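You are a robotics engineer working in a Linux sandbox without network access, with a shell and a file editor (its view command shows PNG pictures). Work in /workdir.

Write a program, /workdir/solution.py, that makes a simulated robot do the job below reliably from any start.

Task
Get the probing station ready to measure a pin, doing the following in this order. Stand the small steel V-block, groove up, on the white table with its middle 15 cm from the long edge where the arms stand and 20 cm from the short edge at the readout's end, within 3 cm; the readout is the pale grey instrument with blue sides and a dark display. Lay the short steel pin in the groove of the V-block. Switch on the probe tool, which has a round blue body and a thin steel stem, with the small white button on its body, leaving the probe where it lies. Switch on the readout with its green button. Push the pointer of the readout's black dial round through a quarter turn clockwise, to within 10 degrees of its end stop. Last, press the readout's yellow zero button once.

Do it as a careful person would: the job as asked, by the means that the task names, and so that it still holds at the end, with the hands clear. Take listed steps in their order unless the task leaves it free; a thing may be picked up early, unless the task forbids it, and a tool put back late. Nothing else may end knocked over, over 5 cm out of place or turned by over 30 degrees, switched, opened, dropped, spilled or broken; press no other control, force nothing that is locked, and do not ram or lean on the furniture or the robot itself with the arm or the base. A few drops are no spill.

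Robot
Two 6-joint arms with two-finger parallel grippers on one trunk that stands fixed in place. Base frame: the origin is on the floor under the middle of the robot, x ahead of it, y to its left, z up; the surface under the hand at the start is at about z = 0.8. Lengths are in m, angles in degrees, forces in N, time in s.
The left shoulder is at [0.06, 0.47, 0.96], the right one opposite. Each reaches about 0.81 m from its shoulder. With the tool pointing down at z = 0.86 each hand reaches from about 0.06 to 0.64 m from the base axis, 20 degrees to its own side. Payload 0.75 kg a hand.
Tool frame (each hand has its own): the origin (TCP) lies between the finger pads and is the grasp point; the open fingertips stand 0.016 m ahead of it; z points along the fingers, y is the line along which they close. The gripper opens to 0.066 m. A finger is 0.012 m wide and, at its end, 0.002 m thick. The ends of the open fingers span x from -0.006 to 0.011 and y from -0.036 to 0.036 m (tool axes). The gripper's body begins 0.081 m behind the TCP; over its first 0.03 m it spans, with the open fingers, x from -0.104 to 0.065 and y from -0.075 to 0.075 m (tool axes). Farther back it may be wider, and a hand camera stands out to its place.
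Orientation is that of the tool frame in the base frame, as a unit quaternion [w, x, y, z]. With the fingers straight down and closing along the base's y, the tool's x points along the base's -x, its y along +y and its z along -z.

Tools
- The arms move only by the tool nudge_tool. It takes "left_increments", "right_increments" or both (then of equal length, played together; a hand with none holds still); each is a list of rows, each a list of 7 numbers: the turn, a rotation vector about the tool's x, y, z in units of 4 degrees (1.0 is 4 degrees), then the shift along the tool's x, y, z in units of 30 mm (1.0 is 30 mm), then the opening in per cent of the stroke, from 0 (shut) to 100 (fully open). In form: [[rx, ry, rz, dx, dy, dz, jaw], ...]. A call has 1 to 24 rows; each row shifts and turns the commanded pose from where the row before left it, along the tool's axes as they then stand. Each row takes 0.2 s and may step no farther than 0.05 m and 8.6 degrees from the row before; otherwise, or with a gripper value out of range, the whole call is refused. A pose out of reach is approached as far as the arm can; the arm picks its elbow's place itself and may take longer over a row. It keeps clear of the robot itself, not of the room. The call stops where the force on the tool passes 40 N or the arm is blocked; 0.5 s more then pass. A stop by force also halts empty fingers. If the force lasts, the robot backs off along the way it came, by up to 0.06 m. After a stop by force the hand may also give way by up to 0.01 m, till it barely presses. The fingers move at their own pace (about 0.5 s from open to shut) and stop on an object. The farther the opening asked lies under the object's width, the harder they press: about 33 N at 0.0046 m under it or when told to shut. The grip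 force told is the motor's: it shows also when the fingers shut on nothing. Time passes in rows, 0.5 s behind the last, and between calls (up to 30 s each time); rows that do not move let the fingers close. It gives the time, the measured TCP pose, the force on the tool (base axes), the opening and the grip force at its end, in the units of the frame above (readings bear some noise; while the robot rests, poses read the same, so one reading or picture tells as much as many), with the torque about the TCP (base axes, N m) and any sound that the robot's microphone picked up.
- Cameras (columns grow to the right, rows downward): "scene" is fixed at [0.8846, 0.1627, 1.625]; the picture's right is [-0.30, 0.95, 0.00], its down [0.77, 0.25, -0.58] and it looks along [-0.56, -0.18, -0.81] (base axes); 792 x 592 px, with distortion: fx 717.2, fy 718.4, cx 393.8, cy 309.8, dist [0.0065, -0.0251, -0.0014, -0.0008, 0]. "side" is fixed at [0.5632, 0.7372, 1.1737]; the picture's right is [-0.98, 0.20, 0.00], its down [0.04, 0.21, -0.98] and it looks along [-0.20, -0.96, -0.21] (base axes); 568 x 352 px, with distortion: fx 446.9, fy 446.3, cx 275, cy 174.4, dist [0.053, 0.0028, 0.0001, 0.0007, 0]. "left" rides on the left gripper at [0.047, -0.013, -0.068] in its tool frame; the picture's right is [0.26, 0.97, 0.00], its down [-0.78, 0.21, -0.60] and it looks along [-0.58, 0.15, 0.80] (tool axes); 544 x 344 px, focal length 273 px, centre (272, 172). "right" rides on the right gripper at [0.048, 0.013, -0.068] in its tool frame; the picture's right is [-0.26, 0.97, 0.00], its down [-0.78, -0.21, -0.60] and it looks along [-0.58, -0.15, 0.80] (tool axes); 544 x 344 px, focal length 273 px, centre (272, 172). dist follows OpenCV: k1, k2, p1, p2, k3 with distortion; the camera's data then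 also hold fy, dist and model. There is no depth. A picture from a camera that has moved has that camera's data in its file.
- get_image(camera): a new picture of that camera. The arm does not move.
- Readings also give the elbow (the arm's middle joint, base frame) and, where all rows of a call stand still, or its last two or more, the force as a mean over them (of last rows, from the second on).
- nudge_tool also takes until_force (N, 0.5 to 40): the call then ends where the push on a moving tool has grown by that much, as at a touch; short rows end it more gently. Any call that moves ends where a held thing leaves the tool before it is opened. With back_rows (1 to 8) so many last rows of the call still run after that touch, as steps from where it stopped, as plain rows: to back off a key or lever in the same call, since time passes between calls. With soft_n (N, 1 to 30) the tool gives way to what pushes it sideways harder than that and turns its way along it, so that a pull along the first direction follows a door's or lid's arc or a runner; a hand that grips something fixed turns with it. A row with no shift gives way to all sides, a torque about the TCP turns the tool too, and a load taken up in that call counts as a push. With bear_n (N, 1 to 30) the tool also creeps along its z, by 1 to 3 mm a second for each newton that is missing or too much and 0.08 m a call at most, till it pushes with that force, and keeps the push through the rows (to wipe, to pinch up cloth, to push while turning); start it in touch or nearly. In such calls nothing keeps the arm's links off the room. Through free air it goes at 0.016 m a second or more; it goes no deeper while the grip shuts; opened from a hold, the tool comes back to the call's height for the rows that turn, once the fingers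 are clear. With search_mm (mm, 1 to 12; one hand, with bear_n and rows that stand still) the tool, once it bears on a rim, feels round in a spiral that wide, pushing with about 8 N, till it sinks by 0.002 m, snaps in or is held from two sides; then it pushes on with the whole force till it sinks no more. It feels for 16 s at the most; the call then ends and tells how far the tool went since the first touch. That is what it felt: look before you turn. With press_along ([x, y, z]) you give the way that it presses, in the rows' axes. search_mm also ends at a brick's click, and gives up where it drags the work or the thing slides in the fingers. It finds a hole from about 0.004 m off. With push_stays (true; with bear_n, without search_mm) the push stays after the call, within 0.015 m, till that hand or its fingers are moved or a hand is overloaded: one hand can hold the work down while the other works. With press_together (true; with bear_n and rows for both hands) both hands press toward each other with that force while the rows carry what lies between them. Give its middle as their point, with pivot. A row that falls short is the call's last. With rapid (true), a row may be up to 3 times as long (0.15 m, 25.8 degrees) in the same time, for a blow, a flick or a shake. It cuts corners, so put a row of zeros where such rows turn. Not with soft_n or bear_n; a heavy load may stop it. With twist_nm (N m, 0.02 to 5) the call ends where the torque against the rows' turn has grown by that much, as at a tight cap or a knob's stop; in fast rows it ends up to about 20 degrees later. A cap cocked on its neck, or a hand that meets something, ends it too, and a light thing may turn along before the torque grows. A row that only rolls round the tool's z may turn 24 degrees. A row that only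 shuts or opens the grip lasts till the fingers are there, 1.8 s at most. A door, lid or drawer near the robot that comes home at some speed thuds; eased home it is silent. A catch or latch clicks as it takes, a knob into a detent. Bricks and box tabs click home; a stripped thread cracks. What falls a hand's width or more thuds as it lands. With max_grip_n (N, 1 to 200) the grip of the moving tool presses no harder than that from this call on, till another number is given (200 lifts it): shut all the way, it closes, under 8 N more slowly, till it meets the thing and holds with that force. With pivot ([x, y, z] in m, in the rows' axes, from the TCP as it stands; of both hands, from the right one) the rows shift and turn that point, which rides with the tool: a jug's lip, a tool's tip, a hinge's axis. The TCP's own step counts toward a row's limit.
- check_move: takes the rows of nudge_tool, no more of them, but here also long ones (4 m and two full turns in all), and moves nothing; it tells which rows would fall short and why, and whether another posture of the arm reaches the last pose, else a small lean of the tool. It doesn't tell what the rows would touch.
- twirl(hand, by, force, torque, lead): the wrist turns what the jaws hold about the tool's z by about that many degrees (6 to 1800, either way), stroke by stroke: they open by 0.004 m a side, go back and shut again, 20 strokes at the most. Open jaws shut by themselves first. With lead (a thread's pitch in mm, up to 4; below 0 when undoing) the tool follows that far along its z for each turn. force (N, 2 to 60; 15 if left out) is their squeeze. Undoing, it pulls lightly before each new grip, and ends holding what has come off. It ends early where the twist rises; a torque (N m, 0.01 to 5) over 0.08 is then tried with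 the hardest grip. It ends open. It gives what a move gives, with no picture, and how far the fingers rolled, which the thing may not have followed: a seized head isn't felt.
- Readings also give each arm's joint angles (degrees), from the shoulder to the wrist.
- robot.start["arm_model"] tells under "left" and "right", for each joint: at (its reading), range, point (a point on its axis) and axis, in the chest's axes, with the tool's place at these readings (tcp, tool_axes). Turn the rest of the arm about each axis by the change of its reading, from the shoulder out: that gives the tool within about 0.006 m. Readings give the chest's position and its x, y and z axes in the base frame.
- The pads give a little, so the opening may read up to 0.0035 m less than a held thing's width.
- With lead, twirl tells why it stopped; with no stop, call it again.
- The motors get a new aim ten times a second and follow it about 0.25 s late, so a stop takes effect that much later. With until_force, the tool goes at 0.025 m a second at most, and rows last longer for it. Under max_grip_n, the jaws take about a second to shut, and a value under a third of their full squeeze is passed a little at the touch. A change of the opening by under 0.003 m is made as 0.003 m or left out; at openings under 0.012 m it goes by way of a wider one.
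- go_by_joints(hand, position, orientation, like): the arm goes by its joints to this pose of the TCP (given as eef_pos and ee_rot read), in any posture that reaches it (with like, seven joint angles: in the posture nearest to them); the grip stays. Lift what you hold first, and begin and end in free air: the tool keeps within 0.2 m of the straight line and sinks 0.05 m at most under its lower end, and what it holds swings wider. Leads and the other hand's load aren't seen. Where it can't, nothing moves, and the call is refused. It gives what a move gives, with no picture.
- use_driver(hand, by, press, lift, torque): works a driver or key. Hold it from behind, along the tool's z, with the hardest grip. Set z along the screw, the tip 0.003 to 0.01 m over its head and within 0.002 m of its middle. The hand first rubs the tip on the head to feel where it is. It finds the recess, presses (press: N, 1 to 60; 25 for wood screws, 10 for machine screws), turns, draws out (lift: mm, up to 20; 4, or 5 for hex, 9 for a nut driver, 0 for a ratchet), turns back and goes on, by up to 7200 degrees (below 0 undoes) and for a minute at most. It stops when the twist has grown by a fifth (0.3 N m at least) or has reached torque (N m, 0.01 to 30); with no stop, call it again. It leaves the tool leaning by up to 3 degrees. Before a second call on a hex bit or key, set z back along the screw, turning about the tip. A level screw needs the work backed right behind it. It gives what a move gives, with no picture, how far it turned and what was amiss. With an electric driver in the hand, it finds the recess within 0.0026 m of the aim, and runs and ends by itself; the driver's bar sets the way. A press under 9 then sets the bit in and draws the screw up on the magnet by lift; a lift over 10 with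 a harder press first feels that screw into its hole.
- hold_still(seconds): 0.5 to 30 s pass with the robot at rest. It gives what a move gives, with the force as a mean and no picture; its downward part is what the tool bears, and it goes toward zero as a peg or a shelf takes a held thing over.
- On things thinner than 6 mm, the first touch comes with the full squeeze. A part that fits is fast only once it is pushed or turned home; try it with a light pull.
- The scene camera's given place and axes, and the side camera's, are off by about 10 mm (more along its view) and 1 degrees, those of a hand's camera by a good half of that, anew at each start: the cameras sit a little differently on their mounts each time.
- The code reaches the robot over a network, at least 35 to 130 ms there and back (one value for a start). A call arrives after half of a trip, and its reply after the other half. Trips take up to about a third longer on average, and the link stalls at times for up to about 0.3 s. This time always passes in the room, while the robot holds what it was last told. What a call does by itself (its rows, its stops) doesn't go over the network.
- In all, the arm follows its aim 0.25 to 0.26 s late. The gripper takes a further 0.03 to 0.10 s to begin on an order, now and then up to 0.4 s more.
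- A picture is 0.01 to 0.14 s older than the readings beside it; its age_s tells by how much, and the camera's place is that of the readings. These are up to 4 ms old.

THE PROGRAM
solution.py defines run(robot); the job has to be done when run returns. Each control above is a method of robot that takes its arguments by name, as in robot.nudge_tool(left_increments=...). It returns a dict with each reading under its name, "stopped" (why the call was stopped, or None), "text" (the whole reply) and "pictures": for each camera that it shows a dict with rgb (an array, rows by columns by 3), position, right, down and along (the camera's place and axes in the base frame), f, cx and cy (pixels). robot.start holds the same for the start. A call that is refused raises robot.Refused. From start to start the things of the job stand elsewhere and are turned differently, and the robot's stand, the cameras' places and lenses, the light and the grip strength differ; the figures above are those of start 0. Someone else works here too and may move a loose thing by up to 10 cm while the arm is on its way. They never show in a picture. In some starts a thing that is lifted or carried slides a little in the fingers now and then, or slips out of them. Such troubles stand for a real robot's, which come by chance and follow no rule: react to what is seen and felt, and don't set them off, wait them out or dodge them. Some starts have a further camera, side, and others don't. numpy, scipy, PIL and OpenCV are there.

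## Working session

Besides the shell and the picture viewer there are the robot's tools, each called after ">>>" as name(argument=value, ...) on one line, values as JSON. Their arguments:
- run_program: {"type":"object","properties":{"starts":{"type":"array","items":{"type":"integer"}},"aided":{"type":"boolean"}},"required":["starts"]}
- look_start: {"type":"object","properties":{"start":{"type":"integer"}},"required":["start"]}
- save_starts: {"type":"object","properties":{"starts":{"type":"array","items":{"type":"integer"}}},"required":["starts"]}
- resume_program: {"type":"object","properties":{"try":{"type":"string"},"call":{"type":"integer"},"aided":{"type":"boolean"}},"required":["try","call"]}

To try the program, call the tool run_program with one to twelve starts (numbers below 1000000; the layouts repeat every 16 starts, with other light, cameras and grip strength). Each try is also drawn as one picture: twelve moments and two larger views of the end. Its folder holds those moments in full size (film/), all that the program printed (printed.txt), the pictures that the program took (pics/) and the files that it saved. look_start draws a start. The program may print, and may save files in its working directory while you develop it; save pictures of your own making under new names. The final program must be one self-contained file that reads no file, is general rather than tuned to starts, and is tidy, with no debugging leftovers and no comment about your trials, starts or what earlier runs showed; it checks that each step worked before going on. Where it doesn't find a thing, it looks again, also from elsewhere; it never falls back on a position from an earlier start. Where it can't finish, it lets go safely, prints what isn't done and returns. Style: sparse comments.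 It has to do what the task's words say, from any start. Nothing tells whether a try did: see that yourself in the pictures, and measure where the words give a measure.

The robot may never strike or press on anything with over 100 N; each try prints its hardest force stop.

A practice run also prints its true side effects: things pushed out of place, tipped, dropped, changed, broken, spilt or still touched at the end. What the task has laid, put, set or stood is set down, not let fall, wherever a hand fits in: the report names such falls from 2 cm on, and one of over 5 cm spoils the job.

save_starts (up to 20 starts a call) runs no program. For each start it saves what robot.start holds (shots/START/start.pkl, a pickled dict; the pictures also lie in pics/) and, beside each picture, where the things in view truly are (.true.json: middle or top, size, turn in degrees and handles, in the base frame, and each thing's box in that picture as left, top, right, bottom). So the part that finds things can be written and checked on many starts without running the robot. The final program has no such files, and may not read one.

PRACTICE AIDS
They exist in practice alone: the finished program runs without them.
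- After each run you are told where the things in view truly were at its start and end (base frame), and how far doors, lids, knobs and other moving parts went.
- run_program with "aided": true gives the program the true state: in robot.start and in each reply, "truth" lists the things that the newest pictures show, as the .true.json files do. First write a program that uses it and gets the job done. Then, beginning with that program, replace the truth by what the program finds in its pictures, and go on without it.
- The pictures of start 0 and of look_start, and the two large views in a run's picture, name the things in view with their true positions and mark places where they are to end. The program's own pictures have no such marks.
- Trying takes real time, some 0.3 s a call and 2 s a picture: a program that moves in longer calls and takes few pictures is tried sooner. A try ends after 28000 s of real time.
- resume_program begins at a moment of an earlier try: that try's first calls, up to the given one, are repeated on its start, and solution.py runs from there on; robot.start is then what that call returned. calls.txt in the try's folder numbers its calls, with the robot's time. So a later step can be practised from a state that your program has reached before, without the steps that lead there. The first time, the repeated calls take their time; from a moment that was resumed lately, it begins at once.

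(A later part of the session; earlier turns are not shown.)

>>> run_program(starts=[2,3,4,6,7,8,9,10], aided=true)

```text
start 2: the program ran to its end; ended at 206 s after 141 calls; force stops 0; side effects: none; picture: runs/016_start2/film.png
truly, at the start (base frame, m): vee block middle [0.494, 0.024, 0.816], turned -4.0 degrees; table readout end top [0.38, -0.08, 0.8], turned -90.0 degrees; steel dowel pin middle [0.32, -0.05, 0.804], turned -90.0 degrees; probe power button middle [0.526, 0.19, 0.865], slid to -0.0 (shut 0.0, open 0.002); readout power button middle [0.647, 0.191, 0.918], slid to -0.0 (shut 0.0, open 0.002); readout mode dial middle [0.652, 0.078, 0.924], turned to 0.0 degrees (shut 0.0, open 90.0); readout zero button middle [0.647, 0.143, 0.918], slid to -0.0 (shut 0.0, open 0.002); probe roller middle [0.365, 0.19, 0.832], turned to -0.0 degrees (shut 0.0, open 360.0); eraser middle [0.3, -0.17, 0.806], turned -90.0 degrees; probe tool middle [0.452, 0.19, 0.832], turned -90.0 degrees; masking tape middle [0.35, -0.35, 0.812], turned -90.0 degrees
truly, at the end (base frame, m): vee block middle [0.387, 0.085, 0.816], turned -7.0 degrees; table readout end top [0.38, -0.08, 0.8], turned -90.0 degrees; steel dowel pin middle [0.387, 0.087, 0.823], turned 173.0 degrees; probe power button middle [0.526, 0.19, 0.865], slid to -0.0 (shut 0.0, open 0.002); readout power button middle [0.647, 0.191, 0.918], slid to -0.0 (shut 0.0, open 0.002); readout mode dial middle [0.652, 0.078, 0.924], turned to 90.0 degrees (shut 0.0, open 90.0); readout zero button middle [0.647, 0.143, 0.918], slid to -0.0 (shut 0.0, open 0.002); probe tool middle [0.451, 0.19, 0.832], turned -90.0 degrees; probe readout middle [0.68, 0.12, 0.857],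 turned -90.0 degrees; probe roller middle [0.365, 0.19, 0.832], turned to 0.0 degrees (shut 0.0, open 360.0); marker pen middle [0.35, -0.5, 0.809], turned -90.0 degrees; masking tape middle [0.35, -0.35, 0.812], turned -90.0 degrees; eraser middle [0.3, -0.17, 0.806], turned -90.0 degrees; reference ball middle [0.53, -0.3, 0.844], turned -90.0 degrees
truly, parts that move: probe power button slides from 0 (shut) to 2 (open) mm: -0 at the start, -0 to 1.6 on the way, -0 at the end; readout power button slides from 0 (shut) to 2 (open) mm: -0 at the start, -0 to 2 on the way, -0 at the end; readout mode dial turns from 0 (shut) to 90 (open) degrees: 0 at the start, 0 to 90 on the way, 90 at the end; readout zero button slides from 0 (shut) to 2 (open) mm: -0 at the start, -0 to 2 on the way, -0 at the end; probe roller turns from 0 (shut) to 360 (open) degrees: -0 at the start, -0 to -0 on the way, 0 at the end; bench supply switch turns from 0 (shut) to 90 (open) degrees: 90 at the start, 90 to 90 on the way, 90 at the end
  File "solution.py", line 199, in travel
    if self.jump(self.lead(q, self.q, self.neutral(q))[1]):
       ~~~~~~~~~^^^^^^^^^^^^^^^^^^^^^^^^^^^^^^^^^^^^^^^^^^
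  File "solution.py", line 1242, in g
    r = f(self, *a, **k)
  File "solution.py", line 144, in jump
    self.read(self.robot.go_by_joints(hand=self.side, position=p.tolist(), orientation=[w, x, y, z],
              ~~~~~~~~~~~~~~~~~~~~~~~^^^^^^^^^^^^^^^^^^^^^^^^^^^^^^^^^^^^^^^^^^^^^^^^^^^^^^^^^^^^^^^
                                      like=np.insert(np.degrees(self.command), 2, 0.0).tolist()))
                                      ^^^^^^^^^^^^^^^^^^^^^^^^^^^^^^^^^^^^^^^^^^^^^^^^^^^^^^^^^^
           ~~~~~~~~~~~~^^
Refused: it found no way there; nothing moved

stops 1 looks 21 plans 5 ['DONE zero t=203.5']

start 3: the program ran to its end; ended at 157 s after 97 calls; force stops 0; side effects: none; picture: runs/016_start3/film.png
truly, at the start (base frame, m): vee block middle [0.385, -0.041, 0.816], turned -91.0 degrees; table readout end top [0.38, -0.08, 0.8], turned -90.0 degrees; steel dowel pin middle [0.32, -0.05, 0.804], turned -90.0 degrees; probe power button middle [0.527, 0.19, 0.865], slid to -0.0 (shut 0.0, open 0.002); readout power button middle [0.647, 0.191, 0.918], slid to -0.0 (shut 0.0, open 0.002); readout mode dial middle [0.652, 0.078, 0.924], turned to 0.0 degrees (shut 0.0, open 90.0); readout zero button middle [0.647, 0.143, 0.918], slid to -0.0 (shut 0.0, open 0.002); probe roller middle [0.365, 0.19, 0.832], turned to -0.0 degrees (shut 0.0, open 360.0); eraser middle [0.3, -0.17, 0.806], turned -90.0 degrees; probe tool middle [0.452, 0.19, 0.832], turned -90.0 degrees; masking tape middle [0.35, -0.35, 0.812], turned -90.0 degrees
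truly, at the end (base frame, m): vee block middle [0.368, 0.072, 0.816], turned -141.0 degrees; table readout end top [0.38, -0.08, 0.8], turned -90.0 degrees; steel dowel pin middle [0.371, 0.069, 0.824], turned -141.0 degrees; probe power button middle [0.527, 0.191, 0.865], slid to -0.0 (shut 0.0, open 0.002); readout power button middle [0.647, 0.191, 0.918], slid to -0.0 (shut 0.0, open 0.002); readout mode dial middle [0.652, 0.078, 0.924], turned to 0.0 degrees (shut 0.0, open 90.0); readout zero button middle [0.647, 0.143, 0.918], slid to -0.0 (shut 0.0, open 0.002); marker pen middle [0.35, -0.5, 0.809], turned -90.0 degrees; masking tape middle [0.35, -0.35, 0.812], turned -90.0 degrees; probe roller middle [0.365, 0.191, 0.832], turned to -0.0 degrees (shut 0.0, open 360.0); reference ball middle [0.53, -0.3, 0.844], turned -90.0 degrees
truly, parts that move: probe power button slides from 0 (shut) to 2 (open) mm: -0 at the start, -0 to 2 on the way, -0 at the end; readout power button slides from 0 (shut) to 2 (open) mm: -0 at the start, -0 to -0 on the way, -0 at the end; readout mode dial turns from 0 (shut) to 90 (open) degrees: 0 at the start, 0 to 0 on the way, 0 at the end; readout zero button slides from 0 (shut) to 2 (open) mm: -0 at the start, -0 to -0 on the way, -0 at the end; probe roller turns from 0 (shut) to 360 (open) degrees: -0 at the start, -0 to -0 on the way, -0 at the end
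Stopped: the readout's controls were not found. Not done: switch on the readout, turn the dial, press the zero button.
stops 0 looks 17 plans 5 ['DONE switch_probe t=143.9']

start 4: the program ran to its end; ended at 187 s after 120 calls; force stops 0; side effects: none; picture: runs/016_start4/film.png
truly, at the start (base frame, m): vee block middle [0.411, -0.122, 0.816], turned 148.0 degrees; table readout end top [0.38, -0.08, 0.8], turned -90.0 degrees; steel dowel pin middle [0.32, -0.05, 0.804], turned -90.0 degrees; probe power button middle [0.526, 0.19, 0.865], slid to -0.0 (shut 0.0, open 0.002); readout power button middle [0.647, 0.191, 0.918], slid to -0.0 (shut 0.0, open 0.002); readout mode dial middle [0.652, 0.078, 0.924], turned to 0.0 degrees (shut 0.0, open 90.0); readout zero button middle [0.647, 0.143, 0.918], slid to -0.0 (shut 0.0, open 0.002); probe roller middle [0.365, 0.19, 0.832], turned to -0.0 degrees (shut 0.0, open 360.0); marker pen middle [0.35, -0.5, 0.809], turned -90.0 degrees; masking tape middle [0.35, -0.35, 0.812], turned -90.0 degrees; probe tool middle [0.452, 0.19, 0.832], turned -90.0 degrees; reference ball middle [0.53, -0.3, 0.844], turned -90.0 degrees
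truly, at the end (base frame, m): vee block middle [0.368, 0.073, 0.816], turned 150.0 degrees; table readout end top [0.38, -0.08, 0.8], turned -90.0 degrees; steel dowel pin middle [0.366, 0.071, 0.824], turned 150.0 degrees; probe power button middle [0.526, 0.19, 0.865], slid to -0.0 (shut 0.0, open 0.002); readout power button middle [0.647, 0.191, 0.918], slid to -0.0 (shut 0.0, open 0.002); readout mode dial middle [0.652, 0.078, 0.924], turned to 90.0 degrees (shut 0.0, open 90.0); readout zero button middle [0.647, 0.143, 0.918], slid to -0.0 (shut 0.0, open 0.002); marker pen middle [0.35, -0.5, 0.809], turned -90.0 degrees; masking tape middle [0.35, -0.35, 0.812], turned -90.0 degrees; probe roller middle [0.365, 0.19, 0.832], turned to 0.0 degrees (shut 0.0, open 360.0); reference ball middle [0.53, -0.3, 0.844], turned -90.0 degrees
truly, parts that move: probe power button slides from 0 (shut) to 2 (open) mm: -0 at the start, -0 to 1.9 on the way, -0 at the end; readout power button slides from 0 (shut) to 2 (open) mm: -0 at the start, -0 to 1.3 on the way, -0 at the end; readout mode dial turns from 0 (shut) to 90 (open) degrees: 0 at the start, 0 to 90 on the way, 90 at the end; readout zero button slides from 0 (shut) to 2 (open) mm: -0 at the start, -0 to 1 on the way, -0 at the end; probe roller turns from 0 (shut) to 360 (open) degrees: -0 at the start, -0 to -0 on the way, 0 at the end; bench supply switch turns from 0 (shut) to 90 (open) degrees: 90 at the start, 90 to 90 on the way, 90 at the end
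stops 0 looks 18 plans 4 ['DONE zero t=184.2']

start 6: the program ran to its end; ended at 203 s after 131 calls; force stops 0; side effects: none; picture: runs/016_start6/film.png
truly, at the start (base frame, m): vee block middle [0.486, -0.088, 0.816], turned 137.0 degrees; table readout end top [0.38, -0.08, 0.8], turned -90.0 degrees; steel dowel pin middle [0.32, -0.05, 0.804], turned -90.0 degrees; probe power button middle [0.526, 0.19, 0.865], slid to -0.0 (shut 0.0, open 0.002); readout power button middle [0.647, 0.191, 0.918], slid to -0.0 (shut 0.0, open 0.002); readout mode dial middle [0.652, 0.078, 0.924], turned to 0.0 degrees (shut 0.0, open 90.0); readout zero button middle [0.647, 0.143, 0.918], slid to -0.0 (shut 0.0, open 0.002); marker pen middle [0.35, -0.5, 0.809], turned -90.0 degrees; probe roller middle [0.365, 0.19, 0.832], turned to -0.0 degrees (shut 0.0, open 360.0); masking tape middle [0.35, -0.35, 0.812], turned -90.0 degrees; probe tool middle [0.452, 0.19, 0.832], turned -90.0 degrees; reference ball middle [0.53, -0.3, 0.844], turned -90.0 degrees
truly, at the end (base frame, m): vee block middle [0.388, 0.079, 0.816], turned 151.0 degrees; table readout end top [0.38, -0.08, 0.8], turned -90.0 degrees; steel dowel pin middle [0.389, 0.08, 0.824], turned -29.0 degrees; probe power button middle [0.526, 0.19, 0.865], slid to -0.0 (shut 0.0, open 0.002); readout power button middle [0.647, 0.19, 0.918], slid to -0.0 (shut 0.0, open 0.002); readout mode dial middle [0.653, 0.077, 0.924], turned to 90.0 degrees (shut 0.0, open 90.0); readout zero button middle [0.647, 0.142, 0.918], slid to -0.0 (shut 0.0, open 0.002); marker pen middle [0.35, -0.5, 0.809], turned -90.0 degrees; masking tape middle [0.35, -0.35, 0.812], turned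 -90.0 degrees; probe roller middle [0.365, 0.19, 0.832], turned to 0.0 degrees (shut 0.0, open 360.0); reference ball middle [0.53, -0.3, 0.844], turned -90.0 degrees
truly, parts that move: probe power button slides from 0 (shut) to 2 (open) mm: -0 at the start, -0 to 2 on the way, -0 at the end; readout power button slides from 0 (shut) to 2 (open) mm: -0 at the start, -0 to 1.7 on the way, -0 at the end; readout mode dial turns from 0 (shut) to 90 (open) degrees: 0 at the start, 0 to 90 on the way, 90 at the end; readout zero button slides from 0 (shut) to 2 (open) mm: -0 at the start, -0 to 1.8 on the way, -0 at the end; probe roller turns from 0 (shut) to 360 (open) degrees: -0 at the start, -0 to -0 on the way, 0 at the end; bench supply switch turns from 0 (shut) to 90 (open) degrees: 90 at the start, 90 to 90 on the way, 90 at the end
stops 0 looks 20 plans 4 ['DONE zero t=199.6']

start 7: the program ran to its end; ended at 203 s after 136 calls; force stops 3, the hardest at 40 N; side effects: none; picture: runs/016_start7/film.png
truly, at the start (base frame, m): vee block middle [0.647, -0.059, 0.816], turned -36.0 degrees; table readout end top [0.608, -0.071, 0.8], turned -45.0 degrees; steel dowel pin middle [0.544, -0.092, 0.804], turned -45.0 degrees; probe power button middle [0.521, 0.224, 0.865], slid to -0.0 (shut 0.0, open 0.002); readout power button middle [0.605, 0.31, 0.918], slid to -0.0 (shut 0.0, open 0.002); readout mode dial middle [0.689, 0.233, 0.924], turned to 0.0 degrees (shut 0.0, open 90.0); readout zero button middle [0.639, 0.276, 0.918], slid to -0.0 (shut 0.0, open 0.002); probe roller middle [0.407, 0.11, 0.832], turned to -0.0 degrees (shut 0.0, open 360.0); probe tool middle [0.468, 0.171, 0.832], turned -45.0 degrees
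truly, at the end (base frame, m): vee block middle [0.5, 0.035, 0.816], turned -42.0 degrees; table readout end top [0.608, -0.071, 0.8], turned -45.0 degrees; steel dowel pin middle [0.502, 0.038, 0.824], turned -42.0 degrees; probe power button middle [0.521, 0.224, 0.865], slid to -0.0 (shut 0.0, open 0.002); readout power button middle [0.605, 0.31, 0.918], slid to -0.0 (shut 0.0, open 0.002); readout mode dial middle [0.689, 0.233, 0.924], turned to 90.0 degrees (shut 0.0, open 90.0); readout zero button middle [0.639, 0.276, 0.918], slid to -0.0 (shut 0.0, open 0.002)
truly, parts that move: probe power button slides from 0 (shut) to 2 (open) mm: -0 at the start, -0 to 2 on the way, -0 at the end; readout power button slides from 0 (shut) to 2 (open) mm: -0 at the start, -0 to 0.8 on the way, -0 at the end; readout mode dial turns from 0 (shut) to 90 (open) degrees: 0 at the start, 0 to 90 on the way, 90 at the end; readout zero button slides from 0 (shut) to 2 (open) mm: -0 at the start, -0 to 1.5 on the way, -0 at the end; probe roller turns from 0 (shut) to 360 (open) degrees: -0 at the start, -0 to -0 on the way, 0 at the end; bench supply switch turns from 0 (shut) to 90 (open) degrees: 90 at the start, 90 to 90 on the way, 90 at the end
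stops 4 looks 23 plans 4 ['DONE zero t=200.8']

start 8: the program ran to its end; ended at 138 s after 93 calls; force stops 0; side effects: none; picture: runs/016_start8/film.png
truly, at the start (base frame, m): vee block middle [0.454, 0.001, 0.816], turned -144.0 degrees; table readout end top [0.38, -0.08, 0.8], turned -90.0 degrees; steel dowel pin middle [0.32, -0.05, 0.804], turned -90.0 degrees; probe power button middle [0.526, 0.19, 0.865], slid to -0.0 (shut 0.0, open 0.002); readout power button middle [0.647, 0.191, 0.918], slid to -0.0 (shut 0.0, open 0.002); readout mode dial middle [0.652, 0.078, 0.924], turned to 0.0 degrees (shut 0.0, open 90.0); readout zero button middle [0.647, 0.143, 0.918], slid to -0.0 (shut 0.0, open 0.002); probe roller middle [0.365, 0.19, 0.832], turned to -0.0 degrees (shut 0.0, open 360.0); marker pen middle [0.35, -0.5, 0.809], turned -90.0 degrees; masking tape middle [0.35, -0.35, 0.812], turned -90.0 degrees; probe tool middle [0.452, 0.19, 0.832], turned -90.0 degrees; reference ball middle [0.53, -0.3, 0.844], turned -90.0 degrees
truly, at the end (base frame, m): vee block middle [0.389, 0.081, 0.816], turned -136.0 degrees; table readout end top [0.38, -0.08, 0.8], turned -90.0 degrees; steel dowel pin middle [0.389, 0.081, 0.823], turned 44.0 degrees; probe power button middle [0.526, 0.191, 0.865], slid to -0.0 (shut 0.0, open 0.002); readout power button middle [0.647, 0.191, 0.918], slid to -0.0 (shut 0.0, open 0.002); readout mode dial middle [0.652, 0.078, 0.924], turned to 0.0 degrees (shut 0.0, open 90.0); readout zero button middle [0.647, 0.143, 0.918], slid to -0.0 (shut 0.0, open 0.002); marker pen middle [0.35, -0.5, 0.809], turned -90.0 degrees; masking tape middle [0.35, -0.35, 0.812], turned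 -90.0 degrees; probe roller middle [0.365, 0.191, 0.832], turned to 0.0 degrees (shut 0.0, open 360.0); reference ball middle [0.53, -0.3, 0.844], turned -90.0 degrees
truly, parts that move: probe power button slides from 0 (shut) to 2 (open) mm: -0 at the start, -0 to 2 on the way, -0 at the end; readout power button slides from 0 (shut) to 2 (open) mm: -0 at the start, -0 to -0 on the way, -0 at the end; readout mode dial turns from 0 (shut) to 90 (open) degrees: 0 at the start, 0 to 0 on the way, 0 at the end; readout zero button slides from 0 (shut) to 2 (open) mm: -0 at the start, -0 to -0 on the way, -0 at the end; probe roller turns from 0 (shut) to 360 (open) degrees: -0 at the start, -0 to -0 on the way, 0 at the end; bench supply switch turns from 0 (shut) to 90 (open) degrees: 90 at the start, 90 to 90 on the way, 90 at the end
Stopped: the readout's controls were not found. Not done: switch on the readout, turn the dial, press the zero button.
stops 0 looks 19 plans 4 ['DONE switch_probe t=111.5']

start 9: the program ran to its end; ended at 302 s after 198 calls; force stops 0; side effects: none; picture: runs/016_start9/film.png
truly, at the start (base frame, m): vee block middle [0.498, -0.091, 0.816], turned 155.0 degrees; table readout end top [0.38, -0.08, 0.8], turned -90.0 degrees; steel dowel pin middle [0.32, -0.05, 0.804], turned -90.0 degrees; probe power button middle [0.527, 0.19, 0.865], slid to -0.0 (shut 0.0, open 0.002); readout power button middle [0.647, 0.191, 0.918], slid to -0.0 (shut 0.0, open 0.002); readout mode dial middle [0.652, 0.078, 0.924], turned to 0.0 degrees (shut 0.0, open 90.0); readout zero button middle [0.647, 0.143, 0.918], slid to -0.0 (shut 0.0, open 0.002); probe roller middle [0.365, 0.19, 0.832], turned to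 -0.0 degrees (shut 0.0, open 360.0); eraser middle [0.3, -0.17, 0.806], turned -90.0 degrees; probe tool middle [0.452, 0.19, 0.832], turned -90.0 degrees; masking tape middle [0.35, -0.35, 0.812], turned -90.0 degrees
truly, at the end (base frame, m): vee block middle [0.382, 0.081, 0.816], turned -143.0 degrees; table readout end top [0.38, -0.08, 0.8], turned -90.0 degrees; steel dowel pin middle [0.383, 0.08, 0.823], turned -143.0 degrees; probe power button middle [0.527, 0.188, 0.865], slid to -0.0 (shut 0.0, open 0.002); readout power button middle [0.647, 0.191, 0.918], slid to -0.0 (shut 0.0, open 0.002); readout mode dial middle [0.652, 0.078, 0.924], turned to 90.0 degrees (shut 0.0, open 90.0); readout zero button middle [0.647, 0.143, 0.918], slid to -0.0 (shut 0.0, open 0.002); marker pen middle [0.35, -0.5, 0.809], turned -90.0 degrees; masking tape middle [0.35, -0.35, 0.812], turned -90.0 degrees; probe roller middle [0.365, 0.189, 0.832], turned to -0.0 degrees (shut 0.0, open 360.0); reference ball middle [0.53, -0.3, 0.844], turned -90.0 degrees
truly, parts that move: probe power button slides from 0 (shut) to 2 (open) mm: -0 at the start, -0 to 1.1 on the way, -0 at the end; readout power button slides from 0 (shut) to 2 (open) mm: -0 at the start, -0 to 2 on the way, -0 at the end; readout mode dial turns from 0 (shut) to 90 (open) degrees: 0 at the start, 0 to 90 on the way, 90 at the end; readout zero button slides from 0 (shut) to 2 (open) mm: -0 at the start, -0 to 2 on the way, -0 at the end; probe roller turns from 0 (shut) to 360 (open) degrees: -0 at the start, -0 to -0 on the way, -0 at the end
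stops 0 looks 27 plans 7 ['DONE zero t=299.8']

start 10: the program ran to its end; ended at 209 s after 138 calls; force stops 0; side effects: none; picture: runs/016_start10/film.png
truly, at the start (base frame, m): vee block middle [0.429, -0.053, 0.816], turned -85.0 degrees; table readout end top [0.43, -0.03, 0.8], turned -90.0 degrees; steel dowel pin middle [0.37, 0.0, 0.804], turned -90.0 degrees; probe power button middle [0.576, 0.24, 0.865], slid to -0.0 (shut 0.0, open 0.002); readout power button middle [0.697, 0.241, 0.918], slid to -0.0 (shut 0.0, open 0.002); readout mode dial middle [0.702, 0.128, 0.924], turned to 0.0 degrees (shut 0.0, open 90.0); readout zero button middle [0.697, 0.193, 0.918], slid to -0.0 (shut 0.0, open 0.002); probe roller middle [0.415, 0.24, 0.832], turned to -0.0 degrees (shut 0.0, open 360.0); marker pen middle [0.4, -0.45, 0.809], turned -90.0 degrees; masking tape middle [0.4, -0.3, 0.812], turned -90.0 degrees; probe tool middle [0.502, 0.24, 0.832], turned -90.0 degrees
truly, at the end (base frame, m): vee block middle [0.428, 0.123, 0.816], turned -3.0 degrees; table readout end top [0.43, -0.03, 0.8], turned -90.0 degrees; steel dowel pin middle [0.428, 0.124, 0.824], turned -3.0 degrees; probe power button middle [0.576, 0.24, 0.865], slid to -0.0 (shut 0.0, open 0.002); readout power button middle [0.697, 0.241, 0.918], slid to -0.0 (shut 0.0, open 0.002); readout mode dial middle [0.702, 0.128, 0.924], turned to 90.0 degrees (shut 0.0, open 90.0); readout zero button middle [0.697, 0.193, 0.918], slid to -0.0 (shut 0.0, open 0.002); marker pen middle [0.4, -0.45, 0.809], turned -90.0 degrees; masking tape middle [0.4, -0.3, 0.812], turned -90.0 degrees; probe roller middle [0.415, 0.24, 0.832], turned to -0.0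 degrees (shut 0.0, open 360.0)
truly, parts that move: probe power button slides from 0 (shut) to 2 (open) mm: -0 at the start, -0 to 2 on the way, -0 at the end; readout power button slides from 0 (shut) to 2 (open) mm: -0 at the start, -0 to 1.2 on the way, -0 at the end; readout mode dial turns from 0 (shut) to 90 (open) degrees: 0 at the start, 0 to 90 on the way, 90 at the end; readout zero button slides from 0 (shut) to 2 (open) mm: -0 at the start, -0 to 2 on the way, -0 at the end; probe roller turns from 0 (shut) to 360 (open) degrees: -0 at the start, -0 to -0 on the way, -0 at the end
stops 0 looks 20 plans 4 ['DONE zero t=203.6']
```

```bash
cd /workdir; ls; ls dev runs; wc -l dev/*.py; cat dev/build.sh; cat dev/arm.py
```

```text
dev
ov.py
pics
runs
shots
solution.py
start0
dev:
arm.py
base.py
build.sh
cam.py
dbg.py
hand.py
job.py
lib.py
looks.py
see.py
sheet.py
t_cal.py
t_finger.py
t_models.py
t_models2.py
t_plan.py
t_scan.py
t_scene.py
x_dial.py

runs:
002_start0
003_start4
004_start0
005_start0
008_start0
009_start0
009_start1
010_start0
010_start1
010_start5
011_start0
011_start5
012_start0
013_start0
014_start0
014_start5
014_start7
015_start0
015_start23
015_start7
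016_start10
016_start2
016_start3
016_start4
016_start6
016_start7
016_start8
016_start9
  226 dev/arm.py
   46 dev/base.py
  125 dev/cam.py
   73 dev/dbg.py
   62 dev/hand.py
  512 dev/job.py
   23 dev/lib.py
   27 dev/looks.py
  288 dev/see.py
   14 dev/sheet.py
    9 dev/t_cal.py
   38 dev/t_finger.py
   58 dev/t_models.py
   39 dev/t_models2.py
   20 dev/t_plan.py
   11 dev/t_scan.py
   16 dev/t_scene.py
    7 dev/x_dial.py
 1594 total
cd /workdir/dev; cat arm.py cam.py see.py hand.py job.py > ../solution.py; [ "$1" = final ] || cat dbg.py $1 >> ../solution.py
import copy
from collections import namedtuple
from itertools import chain, product

import cv2
import numpy as np
from scipy.spatial.transform import Rotation

UP = np.array([0.0, 0.0, 1.0])
TIP, WRIST = 0.016, 0.2
OPEN = 0.066


class Failed(Exception):
    pass


def rot(vector):
    return cv2.Rodrigues(np.asarray(vector, float))[0]


def rotvec(R):
    return Rotation.from_matrix(R).as_rotvec()


def about_z(angle):
    return rot(UP * angle)


def heading(angle):
    return np.array([np.cos(angle), np.sin(angle), 0.0])


def wrap(angle, period=2 * np.pi):
    return (angle + period / 2) % period - period / 2


def attitude(yaw, tilt=0.0, roll=0.0):
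    """Fingers down, leaning toward `yaw` by `tilt`, then rolled about themselves."""
    return about_z(yaw) @ rot([0, -tilt, 0]) @ np.diag([-1.0, 1.0, -1.0]) @ about_z(roll)


class Kinematics:
    JOINTS = [0, 1, 3, 4, 5, 6]

    def __init__(self, start, side):
        model, chest = start["arm_model"][side], np.array(start["chest position"])
        self.q0 = np.radians(model["at"])[self.JOINTS]
        self.limits = np.radians(model["range"])[self.JOINTS]
        self.points = np.array(model["point"])[self.JOINTS] + chest
        self.axes = np.array(model["axis"])[self.JOINTS]
        self.axes /= np.linalg.norm(self.axes, axis=1)[:, None]
        self.p0 = np.array(model["tcp"]) + chest
        self.R0 = Rotation.from_matrix(np.array(model["tool_axes"]).T).as_matrix()
        self.shoulder = self.points[1]

    def forward(self, q, jacobian=False):
        R, t, axes, points = np.eye(3), np.zeros(3), [], []
        for axis, point, angle in zip(self.axes, self.points, q - self.q0):
            axes.append(R @ axis)
            points.append(R @ point + t)
            turn = rot(axis * angle)
            t, R = t + R @ (point - turn @ point), R @ turn
        p = R @ self.p0 + t
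        if not jacobian:
            return p, R @ self.R0
        axes = np.array(axes)
        return p, R @ self.R0, np.vstack([np.cross(axes, p - np.array(points)).T, axes.T])

    def inverse(self, p, R, q):
        """Joints near q for the pose, and what is left of the distance to it."""
        q = q.copy()
        for _ in range(40):
            at, turned, J = self.forward(q, True)
            error = np.r_[p - at, 0.2 * rotvec(R @ turned.T)]
            if np.linalg.norm(error) < 2e-5:
                break
            J[3:] *= 0.2
            step = np.linalg.solve(J.T @ J + 1e-5 * np.eye(6), J.T @ error)
            q = np.clip(q + step * min(1.0, 0.4 / np.abs(step).max()), *self.limits.T)
        return q, np.linalg.norm(error)

    def solve(self, p, R):
        """Elbow-up joints for the pose, or None."""
        ahead = p - WRIST * R[:, 2] - self.shoulder
        was = self.points[4] - self.shoulder
        turn = wrap(np.arctan2(ahead[1], ahead[0]) - np.arctan2(was[1], was[0]))
        q = np.r_[self.q0[0] + turn * self.axes[0, 2], np.radians([35, 65, 0, 70, 0])]
        local = self.forward(q)[1].T @ R
        spin = np.arctan2(local[1, 0] - local[0, 1], local[0, 0] + local[1, 1])
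        spin *= np.sign(self.axes[5] @ self.R0[:, 2])
        for q[5] in (spin, -np.sign(spin) * 2.8):
            found, miss = self.inverse(p, R, q)
            if miss < 2e-4:
                return found
            if abs(spin) < 2.2:
                break
        return None


class Arm:
    """Moves one arm along joint paths, leading each joint by its friction lag."""

    GIVE = np.array([1 / 180, 1 / 180, 1 / 230, 0, 0, 0])

    def __init__(self, robot, side):
        self.robot, self.side = robot, side
        self.kin = Kinematics(robot.start, side)
        self.jaw, self.heard = 100.0, ""
        self.read(robot.start)
        self.command = self.q

    def read(self, reply):
        side = self.side
        w, x, y, z = reply[side + "_ee_rot"]
        self.p = np.array(reply[side + "_eef_pos"])
        self.R = Rotation.from_quat([x, y, z, w]).as_matrix()
        self.opening = reply[side + "_opening"]
        self.force = np.array(reply[side + "_contact_force"])
        angles = np.radians(reply[side + "_joint angles"])[Kinematics.JOINTS]
        self.q = self.kin.inverse(self.p, self.R, angles)[0]
        self.reply = reply

    def lag(self, q):
        """Reading minus command of each joint while it turns forward, and backward."""
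        p, R, J = self.kin.forward(q, True)
        tool, wrist = -J[2, 1], np.linalg.norm((p - WRIST * R[:, 2] - self.kin.shoulder)[:2])
        return np.radians([[-0.12, -0.51 + 0.83 * tool + 0.56 * wrist, 0.1, -0.1, -0.12, -0.1],
                           [0.15, 0.17 + 1.37 * tool + 3.59 * wrist, 0.72, 0.1, 0.28, 0.15]])

    def neutral(self, q):
        return q - self.lag(q).mean(0)

    def lead(self, target, at, command):
        step, (forward, backward) = target - at, self.lag(target)
        moves = np.abs(step) > np.radians([0.05, 0.08, 0.08, 0.15, 0.15, 0.3])
        return np.where(moves, target, at), np.where(moves, target - np.where(step > 0, forward, backward), command)

    def jump(self, command):
        """Commands the joints outright."""
        self.command = np.clip(command, *self.kin.limits.T)
        p, R = self.kin.forward(self.command)
        x, y, z, w = Rotation.from_matrix(R).as_quat().tolist()
        self.read(self.robot.go_by_joints(hand=self.side, position=p.tolist(), orientation=[w, x, y, z],
                                          like=np.insert(np.degrees(self.command), 2, 0.0).tolist()))
        return not self.reply["stopped"]

    def send(self, commands):
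        rows, (p, R) = [], self.kin.forward(self.command)
        for command in commands:
            p1, R1 = self.kin.forward(command)
            turn = rotvec(R.T @ R1)
            parts = int(max(np.linalg.norm(p1 - p) / 0.045, np.linalg.norm(turn) / 0.14)) + 1
            for _ in range(parts):
                rows.append((np.r_[np.degrees(turn) / 4, R.T @ (p1 - p) / 0.03] / parts).tolist() + [self.jaw])
                R = R @ rot(turn / parts)
            p = p1
        self.command = commands[-1]
        for i in range(0, len(rows), 24):
            self.read(self.robot.nudge_tool(**{self.side + "_increments": rows[i:i + 24]}))
            self.heard += self.reply["text"]
            if self.reply["stopped"]:
                self.jump(self.neutral(self.q))
                return False
        return True

    def follow(self, path):
        at, command, commands = self.q, self.command, []
        for target in path:
            was = at
            at, command = self.lead(target, at, command)
            if not commands:
                commands.append(command - (at - was))
            commands.append(command)
        return self.send(commands + [command])

    def line(self, p, R=None, speed=0.08):
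        R = self.R if R is None else R
        turn = rotvec(self.R.T @ R)
        rows = int(max(np.linalg.norm(p - self.p) / (0.2 * speed), np.linalg.norm(turn) / 0.12)) + 1
        q, path = self.q, []
        for s in np.arange(1, rows + 1) / rows:
            q = self.kin.inverse(self.p + s * (p - self.p), self.R @ rot(s * turn), q)[0]
            path.append(q)
        return self.follow(path)

    def reach(self, p, R, speed=0.05, within=0.002):
        for _ in range(4):
            self.line(p, R, speed)
            if np.linalg.norm(self.p - p) < within:
                break
        return np.linalg.norm(self.p - p) < within + 0.004

    def travel(self, p, R):
        q = self.kin.solve(p, R)
        if q is None:
            raise Failed(f"the {self.side} arm does not reach {p.round(2)}")
        for _ in range(3):
            if self.jump(self.lead(q, self.q, self.neutral(q))[1]):
                return
        raise Failed(f"the {self.side} arm is held up")

    def lower(self, p, R, past):
        """Goes down through p by small steps till something bears the hand; tells whether it did."""
        for depth in np.arange(0, past, 0.003):
            height = self.p[2]
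            self.line(p - depth * UP, R, 0.02)
            if self.p[2] > p[2] - depth + 0.0055 and self.p[2] > height - 0.001:
                self.relax()
                return True
        return False

    def push(self, p, R, force):
        """Aims at the pose and winds up the soft joints for that force."""
        q = self.kin.inverse(p, R, self.q)[0]
        torque = force @ self.kin.forward(q, True)[2][:3]
        return self.send([self.lead(q, self.q, self.neutral(q))[1] + torque * self.GIVE] * 3)

    def relax(self):
        self.send([self.neutral(self.q)] * 2)

    def grip(self, width):
        jaw = float(np.clip(100 * width / OPEN, 0, 100))
        if jaw != self.jaw:
            self.jaw = jaw
            self.send([self.command] * 4)
```

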